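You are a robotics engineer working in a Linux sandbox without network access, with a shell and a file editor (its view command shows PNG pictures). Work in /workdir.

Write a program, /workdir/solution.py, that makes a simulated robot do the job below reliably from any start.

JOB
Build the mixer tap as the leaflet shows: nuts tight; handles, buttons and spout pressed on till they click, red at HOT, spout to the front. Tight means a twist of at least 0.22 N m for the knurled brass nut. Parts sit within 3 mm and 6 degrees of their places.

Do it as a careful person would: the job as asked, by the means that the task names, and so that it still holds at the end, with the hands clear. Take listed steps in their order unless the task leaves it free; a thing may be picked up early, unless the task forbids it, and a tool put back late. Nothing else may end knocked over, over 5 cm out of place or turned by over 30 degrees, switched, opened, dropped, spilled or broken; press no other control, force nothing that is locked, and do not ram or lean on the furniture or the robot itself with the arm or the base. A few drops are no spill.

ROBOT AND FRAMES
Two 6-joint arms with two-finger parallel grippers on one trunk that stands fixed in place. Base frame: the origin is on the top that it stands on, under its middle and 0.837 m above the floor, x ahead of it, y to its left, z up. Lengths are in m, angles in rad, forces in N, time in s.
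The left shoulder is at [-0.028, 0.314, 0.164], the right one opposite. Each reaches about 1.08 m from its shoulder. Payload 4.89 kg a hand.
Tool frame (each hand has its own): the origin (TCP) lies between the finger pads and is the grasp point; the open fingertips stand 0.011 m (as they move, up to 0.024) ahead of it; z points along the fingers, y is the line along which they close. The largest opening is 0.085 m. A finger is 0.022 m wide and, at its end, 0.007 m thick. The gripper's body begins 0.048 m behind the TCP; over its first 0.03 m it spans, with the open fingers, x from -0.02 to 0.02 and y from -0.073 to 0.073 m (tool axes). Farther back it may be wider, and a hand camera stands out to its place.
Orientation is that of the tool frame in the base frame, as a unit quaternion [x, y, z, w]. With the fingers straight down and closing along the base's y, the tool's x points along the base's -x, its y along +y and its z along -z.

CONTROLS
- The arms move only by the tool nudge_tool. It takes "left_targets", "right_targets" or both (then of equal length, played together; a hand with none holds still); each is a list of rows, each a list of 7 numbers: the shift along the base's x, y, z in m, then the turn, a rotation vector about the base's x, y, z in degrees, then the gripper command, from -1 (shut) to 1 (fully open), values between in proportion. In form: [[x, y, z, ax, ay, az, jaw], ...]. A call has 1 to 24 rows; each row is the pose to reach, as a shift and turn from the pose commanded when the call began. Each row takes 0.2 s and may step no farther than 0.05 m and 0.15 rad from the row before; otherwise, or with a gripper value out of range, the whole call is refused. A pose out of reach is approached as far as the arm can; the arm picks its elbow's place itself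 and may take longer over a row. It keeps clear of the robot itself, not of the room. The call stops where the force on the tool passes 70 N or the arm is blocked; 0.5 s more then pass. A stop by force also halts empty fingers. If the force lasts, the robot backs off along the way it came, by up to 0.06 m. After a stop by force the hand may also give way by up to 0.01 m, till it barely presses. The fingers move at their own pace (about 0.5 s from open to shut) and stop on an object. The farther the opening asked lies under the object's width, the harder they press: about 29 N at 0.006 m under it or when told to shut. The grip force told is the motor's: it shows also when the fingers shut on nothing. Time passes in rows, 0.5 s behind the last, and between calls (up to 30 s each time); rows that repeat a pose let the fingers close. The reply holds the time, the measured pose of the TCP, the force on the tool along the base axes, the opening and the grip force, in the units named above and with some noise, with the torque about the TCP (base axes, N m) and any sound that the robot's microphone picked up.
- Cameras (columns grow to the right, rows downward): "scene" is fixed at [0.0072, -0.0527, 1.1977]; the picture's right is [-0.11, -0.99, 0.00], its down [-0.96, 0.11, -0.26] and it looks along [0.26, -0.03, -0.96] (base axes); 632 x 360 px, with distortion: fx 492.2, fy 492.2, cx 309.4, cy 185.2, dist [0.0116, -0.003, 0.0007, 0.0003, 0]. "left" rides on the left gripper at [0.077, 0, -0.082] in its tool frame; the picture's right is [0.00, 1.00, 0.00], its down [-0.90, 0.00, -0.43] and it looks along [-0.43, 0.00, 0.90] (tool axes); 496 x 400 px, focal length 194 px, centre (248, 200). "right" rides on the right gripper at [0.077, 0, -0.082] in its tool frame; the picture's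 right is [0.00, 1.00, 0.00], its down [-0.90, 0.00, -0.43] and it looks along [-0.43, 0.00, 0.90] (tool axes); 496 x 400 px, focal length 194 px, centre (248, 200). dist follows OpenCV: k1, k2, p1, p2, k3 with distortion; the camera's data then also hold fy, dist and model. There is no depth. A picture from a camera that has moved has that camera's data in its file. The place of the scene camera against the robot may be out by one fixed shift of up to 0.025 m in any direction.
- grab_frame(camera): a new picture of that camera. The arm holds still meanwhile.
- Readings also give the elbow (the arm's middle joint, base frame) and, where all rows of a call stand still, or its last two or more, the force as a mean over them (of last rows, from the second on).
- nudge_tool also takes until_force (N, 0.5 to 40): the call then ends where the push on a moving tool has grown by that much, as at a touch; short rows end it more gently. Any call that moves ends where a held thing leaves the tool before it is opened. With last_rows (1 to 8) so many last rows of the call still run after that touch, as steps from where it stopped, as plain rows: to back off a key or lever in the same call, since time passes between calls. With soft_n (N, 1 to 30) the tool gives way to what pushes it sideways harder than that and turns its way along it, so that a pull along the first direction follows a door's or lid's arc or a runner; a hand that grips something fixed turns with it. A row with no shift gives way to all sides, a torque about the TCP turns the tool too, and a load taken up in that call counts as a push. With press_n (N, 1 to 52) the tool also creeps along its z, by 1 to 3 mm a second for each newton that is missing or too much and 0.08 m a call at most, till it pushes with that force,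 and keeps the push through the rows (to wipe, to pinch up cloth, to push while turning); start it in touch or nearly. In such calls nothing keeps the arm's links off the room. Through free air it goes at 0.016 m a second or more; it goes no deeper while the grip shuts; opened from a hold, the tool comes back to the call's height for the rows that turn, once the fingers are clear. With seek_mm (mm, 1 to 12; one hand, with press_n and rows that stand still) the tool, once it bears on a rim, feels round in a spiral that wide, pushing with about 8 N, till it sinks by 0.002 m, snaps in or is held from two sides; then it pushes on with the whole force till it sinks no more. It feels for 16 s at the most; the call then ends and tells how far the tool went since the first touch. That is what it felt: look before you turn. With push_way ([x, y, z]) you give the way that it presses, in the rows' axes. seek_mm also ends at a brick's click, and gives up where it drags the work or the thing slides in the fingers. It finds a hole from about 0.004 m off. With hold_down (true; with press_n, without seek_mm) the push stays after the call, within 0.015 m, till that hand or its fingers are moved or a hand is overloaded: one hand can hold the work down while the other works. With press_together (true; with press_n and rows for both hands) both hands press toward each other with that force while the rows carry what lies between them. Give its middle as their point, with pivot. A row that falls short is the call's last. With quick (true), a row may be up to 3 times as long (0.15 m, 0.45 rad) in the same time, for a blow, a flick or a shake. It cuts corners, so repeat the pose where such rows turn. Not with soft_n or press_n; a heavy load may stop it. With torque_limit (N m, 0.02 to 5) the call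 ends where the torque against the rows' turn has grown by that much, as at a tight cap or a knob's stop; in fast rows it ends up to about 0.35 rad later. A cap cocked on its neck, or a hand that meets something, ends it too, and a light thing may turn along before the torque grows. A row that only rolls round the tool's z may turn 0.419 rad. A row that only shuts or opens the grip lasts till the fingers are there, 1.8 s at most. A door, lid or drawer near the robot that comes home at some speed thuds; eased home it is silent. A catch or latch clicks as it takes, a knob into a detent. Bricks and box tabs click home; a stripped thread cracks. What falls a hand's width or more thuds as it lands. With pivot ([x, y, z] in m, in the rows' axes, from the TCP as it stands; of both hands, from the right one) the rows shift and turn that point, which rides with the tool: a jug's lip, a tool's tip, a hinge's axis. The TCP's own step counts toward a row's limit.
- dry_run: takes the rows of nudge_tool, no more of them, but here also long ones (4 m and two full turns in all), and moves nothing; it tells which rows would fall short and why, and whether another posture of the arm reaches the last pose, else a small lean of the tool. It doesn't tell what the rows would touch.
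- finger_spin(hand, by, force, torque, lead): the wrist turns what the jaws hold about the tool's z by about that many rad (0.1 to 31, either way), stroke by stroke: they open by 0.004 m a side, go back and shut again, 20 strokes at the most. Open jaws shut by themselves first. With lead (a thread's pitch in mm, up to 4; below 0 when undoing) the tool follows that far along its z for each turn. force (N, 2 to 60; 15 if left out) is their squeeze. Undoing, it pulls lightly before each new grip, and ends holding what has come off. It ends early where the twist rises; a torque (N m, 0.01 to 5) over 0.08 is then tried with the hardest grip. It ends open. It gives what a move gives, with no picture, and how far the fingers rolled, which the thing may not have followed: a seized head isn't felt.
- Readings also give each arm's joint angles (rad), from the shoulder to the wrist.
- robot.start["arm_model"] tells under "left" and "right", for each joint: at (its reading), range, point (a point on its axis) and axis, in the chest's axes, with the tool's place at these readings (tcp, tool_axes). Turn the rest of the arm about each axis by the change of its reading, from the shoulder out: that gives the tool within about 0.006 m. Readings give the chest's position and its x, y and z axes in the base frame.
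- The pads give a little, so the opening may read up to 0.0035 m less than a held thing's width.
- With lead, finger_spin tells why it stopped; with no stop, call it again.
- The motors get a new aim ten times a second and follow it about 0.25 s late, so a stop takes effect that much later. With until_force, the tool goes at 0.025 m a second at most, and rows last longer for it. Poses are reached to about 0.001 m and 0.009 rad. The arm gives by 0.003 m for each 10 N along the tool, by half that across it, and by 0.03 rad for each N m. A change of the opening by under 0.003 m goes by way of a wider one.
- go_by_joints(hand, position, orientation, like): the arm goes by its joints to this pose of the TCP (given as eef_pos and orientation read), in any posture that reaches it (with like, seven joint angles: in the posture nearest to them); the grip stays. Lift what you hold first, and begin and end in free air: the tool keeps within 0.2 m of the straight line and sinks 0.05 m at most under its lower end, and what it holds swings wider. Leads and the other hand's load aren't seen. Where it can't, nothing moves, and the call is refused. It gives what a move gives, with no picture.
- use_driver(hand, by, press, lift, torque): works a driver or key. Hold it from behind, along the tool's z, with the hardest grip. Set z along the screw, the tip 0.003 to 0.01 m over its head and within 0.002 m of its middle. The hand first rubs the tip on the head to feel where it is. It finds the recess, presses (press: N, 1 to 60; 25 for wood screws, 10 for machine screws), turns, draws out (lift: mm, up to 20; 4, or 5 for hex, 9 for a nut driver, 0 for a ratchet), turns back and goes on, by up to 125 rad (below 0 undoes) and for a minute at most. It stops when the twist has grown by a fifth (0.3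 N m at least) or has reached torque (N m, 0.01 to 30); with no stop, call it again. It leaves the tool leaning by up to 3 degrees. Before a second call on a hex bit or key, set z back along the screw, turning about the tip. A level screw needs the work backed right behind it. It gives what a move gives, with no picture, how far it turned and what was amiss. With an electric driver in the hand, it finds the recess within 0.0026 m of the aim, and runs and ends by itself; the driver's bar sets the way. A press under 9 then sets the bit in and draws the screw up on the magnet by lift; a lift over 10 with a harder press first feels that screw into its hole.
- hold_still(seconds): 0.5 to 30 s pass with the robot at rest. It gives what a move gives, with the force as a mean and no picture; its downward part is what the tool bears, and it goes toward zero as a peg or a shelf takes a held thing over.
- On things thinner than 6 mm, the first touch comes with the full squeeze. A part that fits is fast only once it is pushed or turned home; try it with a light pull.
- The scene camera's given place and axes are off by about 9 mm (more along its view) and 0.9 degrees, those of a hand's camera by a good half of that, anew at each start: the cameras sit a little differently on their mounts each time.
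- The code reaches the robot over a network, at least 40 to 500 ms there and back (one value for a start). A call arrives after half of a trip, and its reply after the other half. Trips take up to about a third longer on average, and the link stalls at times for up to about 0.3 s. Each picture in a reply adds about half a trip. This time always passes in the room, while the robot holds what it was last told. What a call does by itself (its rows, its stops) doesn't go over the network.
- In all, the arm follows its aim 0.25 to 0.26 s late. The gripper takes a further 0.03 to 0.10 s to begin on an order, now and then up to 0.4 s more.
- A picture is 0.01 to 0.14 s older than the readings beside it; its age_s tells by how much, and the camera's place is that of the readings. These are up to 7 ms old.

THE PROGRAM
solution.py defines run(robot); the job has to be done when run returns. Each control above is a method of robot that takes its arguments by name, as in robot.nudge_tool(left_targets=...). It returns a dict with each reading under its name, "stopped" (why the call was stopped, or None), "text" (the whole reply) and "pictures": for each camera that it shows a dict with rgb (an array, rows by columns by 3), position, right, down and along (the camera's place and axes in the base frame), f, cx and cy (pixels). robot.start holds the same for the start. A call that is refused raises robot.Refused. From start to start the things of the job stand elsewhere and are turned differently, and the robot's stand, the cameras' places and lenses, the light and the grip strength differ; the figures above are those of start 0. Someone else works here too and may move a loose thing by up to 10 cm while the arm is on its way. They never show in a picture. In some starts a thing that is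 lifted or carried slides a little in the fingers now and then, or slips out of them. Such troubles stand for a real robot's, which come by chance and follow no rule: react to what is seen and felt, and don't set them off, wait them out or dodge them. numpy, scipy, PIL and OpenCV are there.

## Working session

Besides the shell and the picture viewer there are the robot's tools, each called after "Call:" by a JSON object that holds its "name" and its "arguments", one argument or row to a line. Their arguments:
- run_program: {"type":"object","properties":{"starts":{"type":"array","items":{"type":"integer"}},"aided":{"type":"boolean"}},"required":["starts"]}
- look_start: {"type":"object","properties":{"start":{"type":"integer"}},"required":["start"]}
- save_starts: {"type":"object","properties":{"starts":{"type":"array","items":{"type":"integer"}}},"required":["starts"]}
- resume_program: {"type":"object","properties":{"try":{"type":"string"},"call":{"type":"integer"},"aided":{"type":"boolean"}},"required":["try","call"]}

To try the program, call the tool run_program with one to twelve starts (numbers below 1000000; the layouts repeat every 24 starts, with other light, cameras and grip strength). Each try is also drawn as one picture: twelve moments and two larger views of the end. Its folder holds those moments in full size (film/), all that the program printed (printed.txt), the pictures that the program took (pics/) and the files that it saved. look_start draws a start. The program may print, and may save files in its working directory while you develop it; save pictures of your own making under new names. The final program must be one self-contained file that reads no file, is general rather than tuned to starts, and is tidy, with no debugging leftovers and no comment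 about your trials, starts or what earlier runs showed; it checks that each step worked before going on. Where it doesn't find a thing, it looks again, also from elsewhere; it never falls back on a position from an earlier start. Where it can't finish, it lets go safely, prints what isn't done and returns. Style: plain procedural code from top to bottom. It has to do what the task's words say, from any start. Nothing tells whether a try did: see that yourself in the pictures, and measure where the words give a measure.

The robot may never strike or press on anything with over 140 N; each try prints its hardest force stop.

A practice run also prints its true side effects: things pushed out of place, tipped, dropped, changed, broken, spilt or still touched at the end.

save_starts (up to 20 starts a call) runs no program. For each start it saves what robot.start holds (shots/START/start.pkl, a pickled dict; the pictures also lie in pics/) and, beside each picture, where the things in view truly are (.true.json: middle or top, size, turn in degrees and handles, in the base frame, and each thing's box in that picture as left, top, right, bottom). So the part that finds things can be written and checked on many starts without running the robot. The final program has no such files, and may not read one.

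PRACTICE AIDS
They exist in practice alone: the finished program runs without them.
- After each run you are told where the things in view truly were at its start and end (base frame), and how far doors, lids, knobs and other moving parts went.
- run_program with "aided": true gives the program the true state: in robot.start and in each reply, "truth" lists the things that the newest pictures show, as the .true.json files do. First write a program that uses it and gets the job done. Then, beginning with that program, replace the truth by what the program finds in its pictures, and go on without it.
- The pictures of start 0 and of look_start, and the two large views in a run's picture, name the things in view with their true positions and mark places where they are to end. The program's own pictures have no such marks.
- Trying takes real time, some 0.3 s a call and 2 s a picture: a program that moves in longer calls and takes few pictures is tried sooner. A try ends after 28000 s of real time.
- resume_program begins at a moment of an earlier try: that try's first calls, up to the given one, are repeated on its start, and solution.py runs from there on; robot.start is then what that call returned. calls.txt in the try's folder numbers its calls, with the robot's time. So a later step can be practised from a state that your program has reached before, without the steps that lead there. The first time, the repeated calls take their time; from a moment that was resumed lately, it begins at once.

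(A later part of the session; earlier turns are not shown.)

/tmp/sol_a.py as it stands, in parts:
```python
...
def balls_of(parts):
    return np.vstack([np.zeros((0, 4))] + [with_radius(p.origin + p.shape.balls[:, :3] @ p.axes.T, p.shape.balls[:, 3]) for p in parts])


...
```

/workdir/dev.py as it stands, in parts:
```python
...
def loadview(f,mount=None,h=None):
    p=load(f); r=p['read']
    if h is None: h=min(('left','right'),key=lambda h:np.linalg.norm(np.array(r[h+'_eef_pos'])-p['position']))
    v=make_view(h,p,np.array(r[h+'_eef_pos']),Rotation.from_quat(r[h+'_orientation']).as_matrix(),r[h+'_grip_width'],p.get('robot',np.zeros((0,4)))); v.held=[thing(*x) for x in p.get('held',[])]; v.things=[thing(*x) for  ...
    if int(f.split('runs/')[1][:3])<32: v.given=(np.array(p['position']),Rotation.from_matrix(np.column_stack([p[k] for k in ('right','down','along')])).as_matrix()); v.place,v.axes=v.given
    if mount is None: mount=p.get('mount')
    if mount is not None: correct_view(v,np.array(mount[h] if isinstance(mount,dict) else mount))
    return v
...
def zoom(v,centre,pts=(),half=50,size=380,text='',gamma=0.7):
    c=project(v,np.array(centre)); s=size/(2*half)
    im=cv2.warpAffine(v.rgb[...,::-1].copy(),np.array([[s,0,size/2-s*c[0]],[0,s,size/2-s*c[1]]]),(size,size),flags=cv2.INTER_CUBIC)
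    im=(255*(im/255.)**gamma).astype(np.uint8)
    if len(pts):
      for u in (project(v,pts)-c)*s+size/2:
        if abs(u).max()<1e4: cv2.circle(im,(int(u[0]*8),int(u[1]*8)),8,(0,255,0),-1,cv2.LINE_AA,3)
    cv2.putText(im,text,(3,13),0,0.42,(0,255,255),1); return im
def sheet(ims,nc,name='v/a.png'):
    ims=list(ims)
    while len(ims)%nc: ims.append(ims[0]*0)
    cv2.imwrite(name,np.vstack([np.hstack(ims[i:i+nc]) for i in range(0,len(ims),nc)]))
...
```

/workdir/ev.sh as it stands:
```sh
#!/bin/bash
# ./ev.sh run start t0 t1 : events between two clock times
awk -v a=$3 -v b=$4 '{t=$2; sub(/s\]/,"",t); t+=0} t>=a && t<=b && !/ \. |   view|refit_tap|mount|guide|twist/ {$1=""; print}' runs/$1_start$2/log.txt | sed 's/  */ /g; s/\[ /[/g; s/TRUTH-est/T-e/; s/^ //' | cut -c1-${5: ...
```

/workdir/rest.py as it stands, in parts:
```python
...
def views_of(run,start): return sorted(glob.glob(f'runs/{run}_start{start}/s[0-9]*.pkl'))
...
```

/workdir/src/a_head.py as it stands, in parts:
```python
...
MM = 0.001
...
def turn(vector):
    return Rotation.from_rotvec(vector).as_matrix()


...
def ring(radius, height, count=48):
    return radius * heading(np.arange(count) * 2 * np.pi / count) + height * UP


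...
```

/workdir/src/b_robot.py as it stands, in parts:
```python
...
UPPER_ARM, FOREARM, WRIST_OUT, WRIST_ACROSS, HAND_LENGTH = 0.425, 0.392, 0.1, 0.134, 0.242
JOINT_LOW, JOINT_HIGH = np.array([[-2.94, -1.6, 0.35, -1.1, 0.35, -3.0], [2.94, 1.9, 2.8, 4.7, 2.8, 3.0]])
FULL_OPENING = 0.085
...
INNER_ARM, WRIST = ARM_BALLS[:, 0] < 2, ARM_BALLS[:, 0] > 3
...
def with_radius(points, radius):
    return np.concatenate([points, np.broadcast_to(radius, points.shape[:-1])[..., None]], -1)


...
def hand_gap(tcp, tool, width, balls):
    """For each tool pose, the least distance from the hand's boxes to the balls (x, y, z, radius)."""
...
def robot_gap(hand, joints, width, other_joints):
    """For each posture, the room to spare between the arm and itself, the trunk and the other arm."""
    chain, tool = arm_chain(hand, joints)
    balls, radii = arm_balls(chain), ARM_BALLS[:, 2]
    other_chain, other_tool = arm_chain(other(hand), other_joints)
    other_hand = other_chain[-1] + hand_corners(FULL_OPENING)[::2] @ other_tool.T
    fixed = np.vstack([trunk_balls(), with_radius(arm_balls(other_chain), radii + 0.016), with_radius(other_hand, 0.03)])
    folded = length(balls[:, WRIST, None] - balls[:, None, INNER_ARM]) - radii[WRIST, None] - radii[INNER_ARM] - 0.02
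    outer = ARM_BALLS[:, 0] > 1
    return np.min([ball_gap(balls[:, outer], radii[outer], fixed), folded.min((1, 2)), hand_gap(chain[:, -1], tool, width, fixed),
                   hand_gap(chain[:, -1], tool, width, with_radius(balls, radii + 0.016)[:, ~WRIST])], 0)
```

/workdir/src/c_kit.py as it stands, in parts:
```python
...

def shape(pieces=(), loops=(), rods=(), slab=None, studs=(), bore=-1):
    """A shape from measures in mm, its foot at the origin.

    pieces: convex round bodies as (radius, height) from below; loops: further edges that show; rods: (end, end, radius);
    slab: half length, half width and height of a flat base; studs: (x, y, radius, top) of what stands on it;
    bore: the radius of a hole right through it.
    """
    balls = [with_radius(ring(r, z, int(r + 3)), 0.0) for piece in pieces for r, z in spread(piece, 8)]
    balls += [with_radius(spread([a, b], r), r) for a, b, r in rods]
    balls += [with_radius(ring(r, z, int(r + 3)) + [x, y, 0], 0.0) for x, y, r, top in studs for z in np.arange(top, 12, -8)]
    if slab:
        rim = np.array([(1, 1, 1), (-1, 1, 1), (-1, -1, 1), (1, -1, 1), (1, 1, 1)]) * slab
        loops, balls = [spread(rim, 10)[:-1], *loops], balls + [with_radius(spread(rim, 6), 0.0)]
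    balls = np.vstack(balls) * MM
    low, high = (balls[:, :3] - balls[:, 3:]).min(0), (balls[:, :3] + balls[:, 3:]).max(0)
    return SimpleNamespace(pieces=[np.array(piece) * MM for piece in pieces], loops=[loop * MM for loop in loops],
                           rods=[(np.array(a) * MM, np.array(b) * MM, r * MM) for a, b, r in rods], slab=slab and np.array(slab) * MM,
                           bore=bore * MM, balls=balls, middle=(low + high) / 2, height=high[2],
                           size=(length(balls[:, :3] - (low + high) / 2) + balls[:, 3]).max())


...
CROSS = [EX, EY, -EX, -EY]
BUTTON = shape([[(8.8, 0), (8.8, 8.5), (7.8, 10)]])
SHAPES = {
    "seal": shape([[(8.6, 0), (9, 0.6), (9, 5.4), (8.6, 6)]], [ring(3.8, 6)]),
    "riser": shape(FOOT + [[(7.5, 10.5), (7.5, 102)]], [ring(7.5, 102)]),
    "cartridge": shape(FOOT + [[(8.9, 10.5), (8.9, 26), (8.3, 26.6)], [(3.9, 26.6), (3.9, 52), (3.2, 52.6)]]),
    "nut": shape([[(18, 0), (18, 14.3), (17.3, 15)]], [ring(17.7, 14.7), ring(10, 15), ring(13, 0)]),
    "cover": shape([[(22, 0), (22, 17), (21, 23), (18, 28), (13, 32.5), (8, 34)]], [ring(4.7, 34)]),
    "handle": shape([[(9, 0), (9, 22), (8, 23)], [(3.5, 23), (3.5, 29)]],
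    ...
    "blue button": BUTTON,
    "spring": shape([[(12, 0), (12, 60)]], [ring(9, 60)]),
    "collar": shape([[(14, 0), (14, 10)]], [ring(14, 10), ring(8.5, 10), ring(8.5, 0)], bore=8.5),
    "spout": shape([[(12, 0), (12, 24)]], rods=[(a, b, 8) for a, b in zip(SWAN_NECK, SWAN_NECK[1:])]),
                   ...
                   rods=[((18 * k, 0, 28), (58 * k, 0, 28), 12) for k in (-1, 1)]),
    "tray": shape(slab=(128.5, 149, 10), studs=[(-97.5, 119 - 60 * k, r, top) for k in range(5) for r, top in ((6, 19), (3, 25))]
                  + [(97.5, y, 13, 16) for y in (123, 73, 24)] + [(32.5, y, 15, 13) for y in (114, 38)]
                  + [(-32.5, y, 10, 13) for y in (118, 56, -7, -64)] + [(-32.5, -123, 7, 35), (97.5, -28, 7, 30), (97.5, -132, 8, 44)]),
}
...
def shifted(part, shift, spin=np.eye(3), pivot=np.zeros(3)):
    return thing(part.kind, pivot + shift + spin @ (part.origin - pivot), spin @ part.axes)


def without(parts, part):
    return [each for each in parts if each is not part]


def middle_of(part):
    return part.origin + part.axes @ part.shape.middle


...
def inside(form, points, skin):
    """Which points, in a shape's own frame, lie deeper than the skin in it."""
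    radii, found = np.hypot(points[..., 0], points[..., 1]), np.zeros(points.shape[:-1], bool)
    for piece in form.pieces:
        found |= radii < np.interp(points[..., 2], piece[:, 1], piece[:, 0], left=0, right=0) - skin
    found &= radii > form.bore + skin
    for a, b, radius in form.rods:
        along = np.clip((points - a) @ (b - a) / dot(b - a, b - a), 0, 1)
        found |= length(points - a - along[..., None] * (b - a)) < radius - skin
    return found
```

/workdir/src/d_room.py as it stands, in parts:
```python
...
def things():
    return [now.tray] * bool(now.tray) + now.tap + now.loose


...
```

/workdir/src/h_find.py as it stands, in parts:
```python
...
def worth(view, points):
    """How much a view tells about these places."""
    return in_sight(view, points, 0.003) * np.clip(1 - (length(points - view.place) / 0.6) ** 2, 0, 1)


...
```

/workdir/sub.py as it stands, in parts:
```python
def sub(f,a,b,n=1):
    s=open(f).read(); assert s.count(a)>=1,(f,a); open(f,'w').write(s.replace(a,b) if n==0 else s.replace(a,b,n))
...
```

View /workdir/runs/035_start313/film.png

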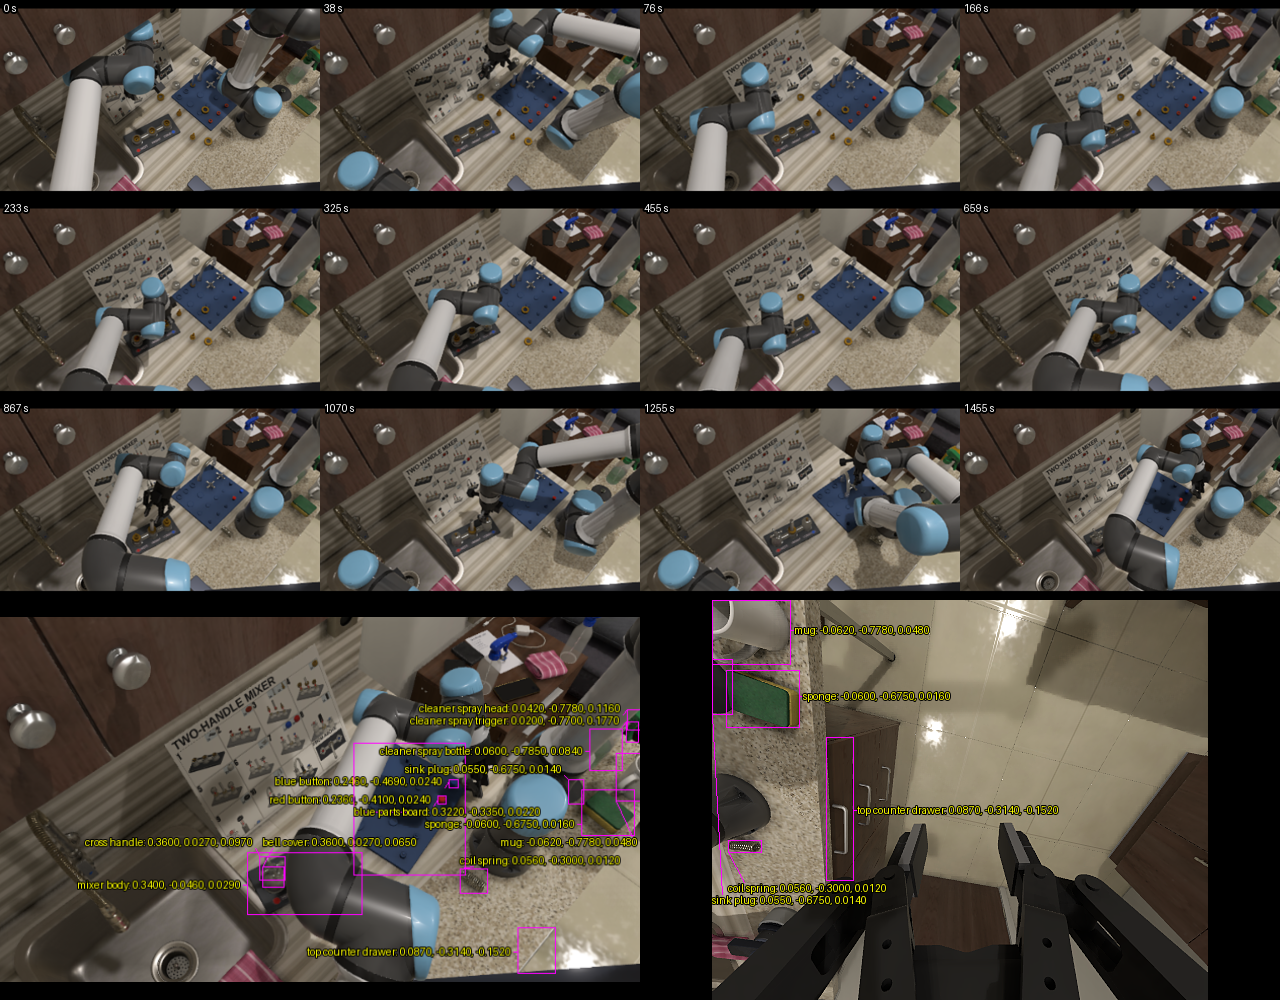

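```bash
cd /workdir && grep -h "shows_seated" runs/035_*/log.txt | awk '{k=$5; if($6=="button"){k=k"B"; $6="";$0=$0;$1=$1}; printf "%s %s n%s %s dz%s c%s\n",k,$4,$6,$8,$10,$12}' | awk '{a[$1]=a[$1]" "($2=="True"?$4"/"substr($6,2):"<"$3" "$4" "$5" "$6">")} END{for(k in a) if(k!="seal") print k,a[k]}' | cut -c1-700; grep -c "shows_seated False seal" runs/035_*/log.txt | tr '\n' ' '; ./ev.sh 035 321 750 1041 | grep -v colour | cut -c1-150; ./ev.sh 035 328 1000 1900 | grep "TROUBLE\|SURVEY\|=====\|spout" | cut -c1-140 | tail -22
```

```text
nut  0.81/0.73 0.80/0.77 0.82/0.78 0.80/0.82 0.82/0.58 0.78/0.67 0.74/0.74 0.74/0.75 0.80/0.72 0.77/0.72 0.76/0.62 0.70/0.62 0.74/0.73 0.74/0.82 0.79/0.66 0.74/0.86 0.75/0.64 0.76/0.54 0.80/0.73 0.79/0.82 0.83/0.77 0.79/0.82 0.78/0.68 0.79/0.66 0.77/0.75 0.74/0.76 0.75/0.68 0.75/0.84 0.74/0.77 <n1 0.72 dz-3.6 c0.77> <n4 0.75 dz-3.1 c0.77> 0.78/0.82 0.78/0.75 0.78/0.66 0.80/0.57 0.74/0.85 0.75/0.85 0.74/0.80 0.73/0.81 0.71/0.64 0.72/0.60 0.78/0.79 0.76/0.83 0.74/0.74 0.77/0.74 0.74/0.69 0.76/0.68 0.71/0.78 0.75/0.83 0.71/0.80 0.74/0.84 0.68/0.68 <n1 0.70 dz14.1 c0.68> 0.68/0.70 0.81/0.81 0.80/0.81 0.77/0.72 0.79/0.86 <n1 0.62 dz4.2 c0.64> 0.71/0.67 <n1 0.68 dz23.2 c0.67> 0.73/0.66 0.77/0.82 0
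redB  0.89/0.51 0.91/0.58 0.91/0.44 0.83/0.36 0.87/0.65 0.91/0.57
cartridge  0.67/0.62 0.70/0.67 0.72/0.73 0.69/0.74 0.67/0.77 0.70/0.63 0.66/0.71 0.68/0.76 0.73/0.74 0.68/0.80 0.64/0.76 0.62/0.72 0.73/0.71 0.70/0.74 0.67/0.75 0.57/0.81 0.76/0.71 0.59/0.80 0.71/0.75 0.62/0.59 0.72/0.67 0.69/0.75 0.68/0.63 0.61/0.73
blueB  0.83/0.79 0.85/0.53 <n1 0.41 dz-7.4 c0.61> <n4 0.29 dz1.9 c0.61> 0.85/0.86
spout  0.63/0.88
riser  <n1 0.59 dz3.2 c0.55> 0.67/0.83 0.61/0.82 0.66/0.86 0.69/0.74 0.64/0.86 0.55/0.79 0.58/0.80 0.52/0.80 0.64/0.76 0.51/0.81 0.68/0.79 0.64/0.80
spring  0.64/0.83 <n1 0.63 dz-3.5 c0.80> 0.64/0.83 0.64/0.86
handle  0.53/0.92 0.53/0.91 0.49/0.88 0.56/0.90 0.48/0.92 0.51/0.82 0.42/0.91 0.47/0.83 0.46/0.93 0.46/0.82 0.49/0.89 0.49/0.87 0.38/0.90 0.47/0.89 0.53/0.90 0.42/0.77
cover  0.63/0.81 0.49/0.72 0.65/0.76 0.70/0.77 0.58/0.81 0.66/0.75 0.55/0.75 0.60/0.76 0.66/0.81 0.52/0.77 0.60/0.78 0.59/0.81 0.61/0.80 0.51/0.77 0.55/0.73 0.60/0.77 0.52/0.80 0.55/0.78 0.65/0.77 0.56/0.78
collar  0.66/0.66 0.66/0.64 0.69/0.65
runs/035_start313/log.txt:0 runs/035_start317/log.txt:0 runs/035_start318/log.txt:0 runs/035_start319/log.txt:0 runs/035_start320/log.txt:0 runs/035_start321/log.txt:0 runs/035_start322/log.txt:0 runs/035_start324/log.txt:0 runs/035_start325/log.txt:0 runs/035_start326/log.txt:0 runs/035_start328/log.txt:0 runs/035_start329/log.txt:0 752s] shows_seated True nut 1 score 0.75 dz -0.6 col 0.84
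752s] PLACED nut T-e [-0.7 -0. 0. ] tilt 0 yaw 57.0
752s] ===== nut 2
752s] plan nut left lean 25 [0.0035, 0] room 5.2 open 49 tilt 0 [189.9 -402.5 0. ] -> [314.8 -0. 53. ]
766s] closer [1.3 -0.2 0. ] T-e [-1.3 -0.3 -0.5] tilt 0 yaw 174.0
777s] TROUBLE the fingers did not get the nut
777s] LOOK ROUND [191.3 -402.7 7.5]
780s] ===== nut 2
780s] plan nut left lean 25 [0.0035, 0] room 5.2 open 49 tilt 0 [191.2 -402.7 0. ] -> [314.8 -0. 53. ]
787s] TROUBLE the nut is not where it was
787s] LOOK ROUND [194.4 -410. 7.5]
790s] ===== nut 2
790s] plan nut left lean 25 [0.0035, 0] room 5.1 open 49 tilt 0 [131.4 -327.5 0. ] -> [314.8 -0. 53. ]
796s] closer [0.3 1.1 0. ] T-e [-0.9 -0.6 -0.5] tilt 0 yaw -179.0
806s] load [6. 0. 28.2] [-0.4205 0. -0.9073]
812s] refit_load score 0.48 [0. -0. 0.] turn [-0. 0. 0.] T-e [-0.6 1.1 -4.3] tilt 38 yaw -142.0
906s] TROUBLE the nut does not go down to its seat
907s] SET DOWN nut [136.1 -322. 28.4]
915s] LOOK ROUND [132.4 -327.3 64.4]
926s] ===== nut 2
926s] plan nut left lean 110 [0.0035, 0] room 9.7 open 49 tilt 82 [137.6 -339. 13.4] -> [284.7 -114.8 17.8]
936s] closer [-2. -1.5 0. ] T-e [3.1 2.2 3.7] tilt 93 yaw 119.0
939s] TROUBLE something is in the way of the hand
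939s] LOOK ROUND [129.9 -345.2 14.3]
950s] ===== nut 2
950s] plan nut left lean 110 [0.0035, 0] room 9.7 open 49 tilt 84 [139.2 -338.8 16.6] -> [284.7 -114.8 17.9]
959s] closer [-1.6 0.4 0. ] T-e [0.9 0.4 0.6] tilt 92 yaw 120.0
961s] TROUBLE something is in the way of the hand
962s] LOOK ROUND [132.1 -343.4 17.4]
973s] ===== nut 2
973s] plan nut left lean 110 [0.0035, 0] room 9.7 open 49 tilt 86 [139.2 -338.4 16.3] -> [284.6 -114.8 17.9]
982s] closer [-1.2 -0.5 0. ] T-e [0.8 0.7 1.1] tilt 92 yaw 121.0
985s] TROUBLE something is in the way of the hand
985s] LOOK ROUND [132.2 -343.7 16.9]
996s] ===== nut 2
996s] plan nut left lean 110 [0.0035, 0] room 9.7 open 49 tilt 85 [139.4 -338.4 16.6] -> [284.6 -114.8 17.9]
1005s] closer [-1.4 -0.3 0. ] T-e [0.7 0.5 0.8] tilt 92 yaw 122.0
1008s] TROUBLE something is in the way of the hand
1008s] LOOK ROUND [132.3 -343.5 17.2]
1019s] ===== nut 2
1019s] plan nut left lean 110 [0.0035, 0] room 9.7 open 49 tilt 86 [139.2 -338.8 16. ] -> [284.6 -114.8 17.9]
1032s] closer [-1. -0.7 0. ] T-e [0.7 1.2 1.5] tilt 92 yaw 122.0
1035s] TROUBLE something is in the way of the hand
1041s] END
1563s] colour 0.35 score 0.76 spout
1563s] colour 0.32 score 0.24 spout
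1563s] colour 0.30 score 0.45 spout
1563s] colour 0.31 score 0.29 spout
1563s] colour 0.43 score 0.51 spout
1638s] ===== spring 2
1724s] colour 0.23 score 0.58 spout
1724s] colour 0.20 score 0.58 spout
1724s] colour 0.24 score 0.58 spout
1724s] colour 0.32 score 0.58 spout
1724s] colour 0.81 score 0.16 spout
1724s] colour 0.74 score 0.16 spout
1724s] colour 0.66 score 0.16 spout
1724s] colour 0.69 score 0.16 spout
1724s] colour 0.25 score 0.16 spout
1724s] colour 0.79 score 0.16 spout
1724s] colour 0.83 score 0.16 spout
1724s] colour 0.82 score 0.23 spout
1724s] colour 0.73 score 0.29 spout
1805s] ===== collar 2
1872s] ===== spout 2
1872s] SURVEY
```

```bash
cd /workdir && for f in runs/035_*; do echo -n "${f:14}: "; awk '/===== tighten/{printf "| "} /twist/{printf "%s ",$4}' $f/log.txt | cut -c1-260; echo; done | grep .; cat > t47.py <<'E'
from rest import *
fs=views_of('035',320); ims=[]
best=[]
for f in fs[-14:]+views_of('035',328)[-14:]:
    v=loadview(f); tr=v.things[0]; best.append((worth(v,tr.origin[None])[0],f))
best.sort(reverse=True)
for w,f in best[:2]:
    v=loadview(f); tr=v.things[0]; b=balls_of([tr])[:,:3]; b=b[b[:,2]>0.0105]
    ims.append(zoom(v,tr.origin,b,half=170,size=640,text=f[5:]))
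sheet(ims,2)
E
python3 t47.py
```

```text
313: | 0.10 -0.01 0.21 0.26 0.43 | 0.18 0.26 0.38 | 0.30 
317: 
318: | 0.42 | 0.13 0.03 0.17 0.27 0.41 | 0.03 0.02 0.06 0.03 0.05 0.03 0.04 0.03 0.03 0.05 0.10 0.39 
319: | 0.05 0.15 0.34 | 0.16 0.13 0.12 0.01 0.27 0.33 | 0.02 -0.13 0.10 0.39 
320: | 0.18 0.13 0.22 0.36 | 0.05 0.22 0.23 0.40 | 0.28 0.14 0.03 0.29 0.48 
321: | 0.22 0.18 0.04 0.01 0.31 | -0.03 0.16 0.23 0.28 0.39 
322: | 0.11 0.04 0.13 0.32 | 0.25 0.34 | 0.19 0.12 -0.00 0.31 
324: | 0.19 0.31 | 0.23 0.24 0.44 | 0.20 0.25 -0.02 -0.03 -0.15 0.04 0.36 
325: | 0.13 0.11 0.03 0.30 | 0.04 0.07 0.29 | 0.27 -0.04 0.12 -0.02 0.41 
326: | 0.20 0.15 0.12 -0.06 0.20 0.32 | 0.11 0.05 0.03 0.16 0.33 | 0.12 0.28 0.36 
328: | -0.02 0.21 0.23 0.38 | 0.15 0.31 | 0.25 0.42 
329: | 0.24 0.13 0.06 0.27 0.42 | 0.27 0.40 | 0.45 
```

View /workdir/v/a.png

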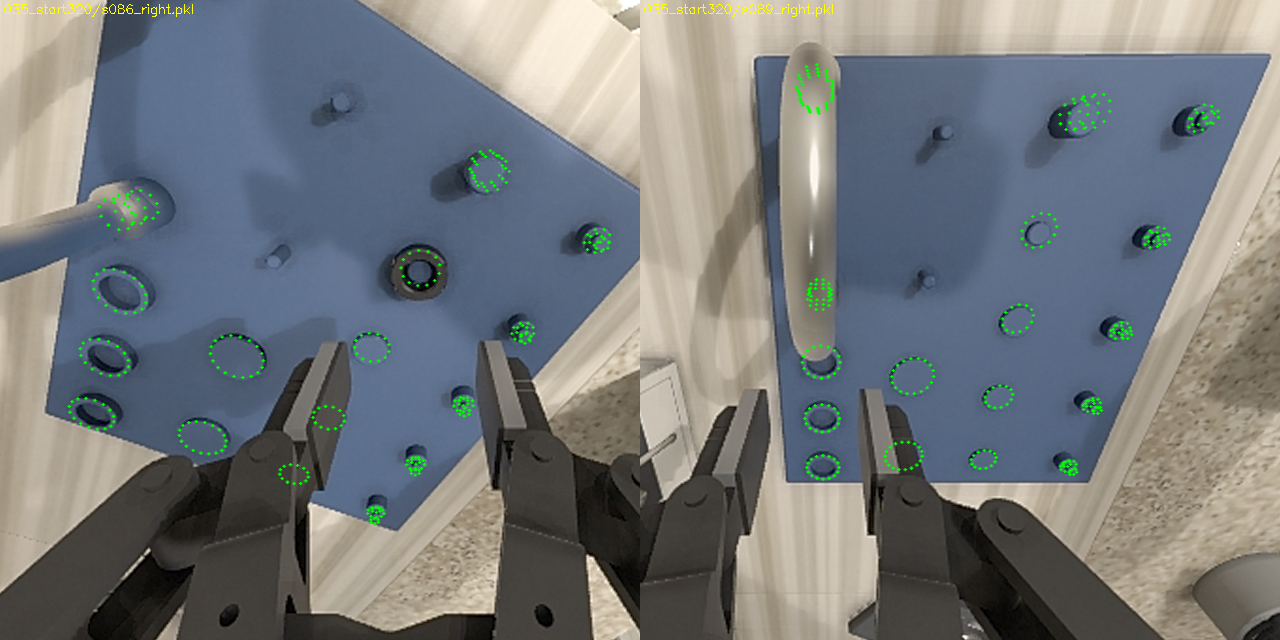

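```bash
cd /workdir && cp -r src old/src_035 && cat sub.py
python3 - <<'E'
from sub import *
sub('src/b_robot.py','[2.94, 1.9, 2.8, 4.7, 2.8, 3.0]','[2.94, 1.9, 2.73, 4.7, 2.8, 3.0]')
sub('src/b_robot.py','''folded.min((1, 2)), hand_gap(chain[:, -1], tool, width, fixed),
                   hand_gap(chain[:, -1], tool, width, with_radius(balls, radii + 0.016)[:, ~WRIST])], 0)''','''folded.min((1, 2)), hand_gap(chain[:, -1], tool, width, fixed) - 0.01,
                   hand_gap(chain[:, -1], tool, width, with_radius(balls, radii + 0.022)[:, ~WRIST])], 0)''')
sub('src/c_kit.py','studs=(), bore=-1):','studs=(), bore=((-1, 0),)):')
sub('src/c_kit.py','bore: the radius of a hole right through it.','bore: its hollow as (radius, height) from below.')
sub('src/c_kit.py','bore=bore * MM,','bore=np.array(bore) * MM,')
sub('src/c_kit.py','found &= radii > form.bore + skin','found &= radii > np.interp(points[..., 2], form.bore[:, 1], form.bore[:, 0]) + skin')
sub('src/c_kit.py','BUTTON = shape([[(8.8, 0), (8.8, 8.5), (7.8, 10)]])','BUTTON = shape([[(8.8, 0), (8.8, 8.5), (7.8, 10)]], [ring(3.9, 0)])\nPEDESTALS = np.array([(-97.5, 119 - 60 * k, 19) for k in range(5)])')
sub('src/c_kit.py','[ring(3.8, 6)]),','[ring(3.8, 6), ring(3.8, 0)]),')
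sub('src/c_kit.py','[ring(17.7, 14.7), ring(10, 15), ring(13, 0)]),','[ring(17.7, 14.7), ring(10, 15), ring(10, 12), ring(13.7, 0), ring(17.7, 0)],\n                 bore=[(13.7, 11.9), (9.8, 12)]),')
sub('src/c_kit.py','[ring(4.7, 34)]),','[ring(4.7, 34), ring(21.5, 0)],\n                   bore=[(20.5, 17), (16.5, 28), (4.7, 33)]),')
sub('src/c_kit.py','[ring(9, 60)]),','[ring(9, 60), ring(9, 0)]),')
sub('src/c_kit.py','[ring(14, 10), ring(8.5, 10), ring(8.5, 0)], bore=8.5),','[ring(14, 10), ring(14, 0), ring(8.5, 10), ring(8.5, 0)], bore=[(8.5, 0)]),')
sub('src/c_kit.py','studs=[(-97.5, 119 - 60 * k, r, top) for k in range(5) for r, top in ((6, 19), (3, 25))]','studs=[(x, y, r, top + pin) for x, y, top in PEDESTALS for r, pin in ((6, 0), (3, 6))]')
sub('src/c_kit.py','[(32.5, y, 15, 13) for y in (114, 38)]','[(32.5, y, 15, 13) for y in (114, 38)] + [(32.5, y, 3.5, 26) for y in (-36, -115)]')
sub('src/c_kit.py','(-32.5, -123, 7, 35)','(-32.5, -123, 8, 28)')
sub('src/c_kit.py','''def without(parts, part):''','''def upended(part):
    return shifted(part, np.zeros(3), turn(part.axes[:, 0] * np.pi), middle_of(part))


def without(parts, part):''')
E
grep -n "def sub" -A8 sub.py | head -0; cat t14.py | head -50
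```

```text
def sub(f,a,b,n=1):
    s=open(f).read(); assert s.count(a)>=1,(f,a); open(f,'w').write(s.replace(a,b) if n==0 else s.replace(a,b,n))
def cut(f,a,b,new):
    s=open(f).read(); i=s.index(a); j=s.index(b,i+1) if b else len(s); open(f,'w').write(s[:i]+new+s[j:])
from t12 import *
COUNT=dict(seal=3,nut=3,cartridge=2,handle=2,cover=2)
for i in (eval(sys.argv[1]) if len(sys.argv)<3 else [j for j in eval(sys.argv[1]) if j in eval(sys.argv[2])]):
    d=RUNS[i]; t0=time.time(); vs,T=setup(d); b=now.tap[0]; tb=[t for t in T if t['kind']=='plate'][0]; o=[]
    where = (sum(cell_worth(view) for view in vs) > 0.3) & (room_gap(CELLS + 0.01 * UP) > 0)
    for kind in RESTS:
        count=COUNT.get(kind,1); t1=time.time(); f=find_parts(vs,kind,count,where); now.loose+=f
        o.append(('%s %ds '%(kind,time.time()-t1) if time.time()-t1>4 else '')+(kind+' MISSING ' if len(f)<count else '')+''.join((lambda e:'' if e=='?' or e!='FALSE' and float(e.split()[0][1:])<1.8 and abs(eval(e.split()[2].replace('/','-')))<5 else kind+'('+e+') ')(err(p,T)) for p in f))
    pickle.dump([(p.kind,p.origin,p.axes) for p in things()]+[now.leaflet],open(f'cache/things{i}.pk','wb'))
    print(i,d[9:],'%ds'%(time.time()-t0),''.join(o),flush=True)
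```

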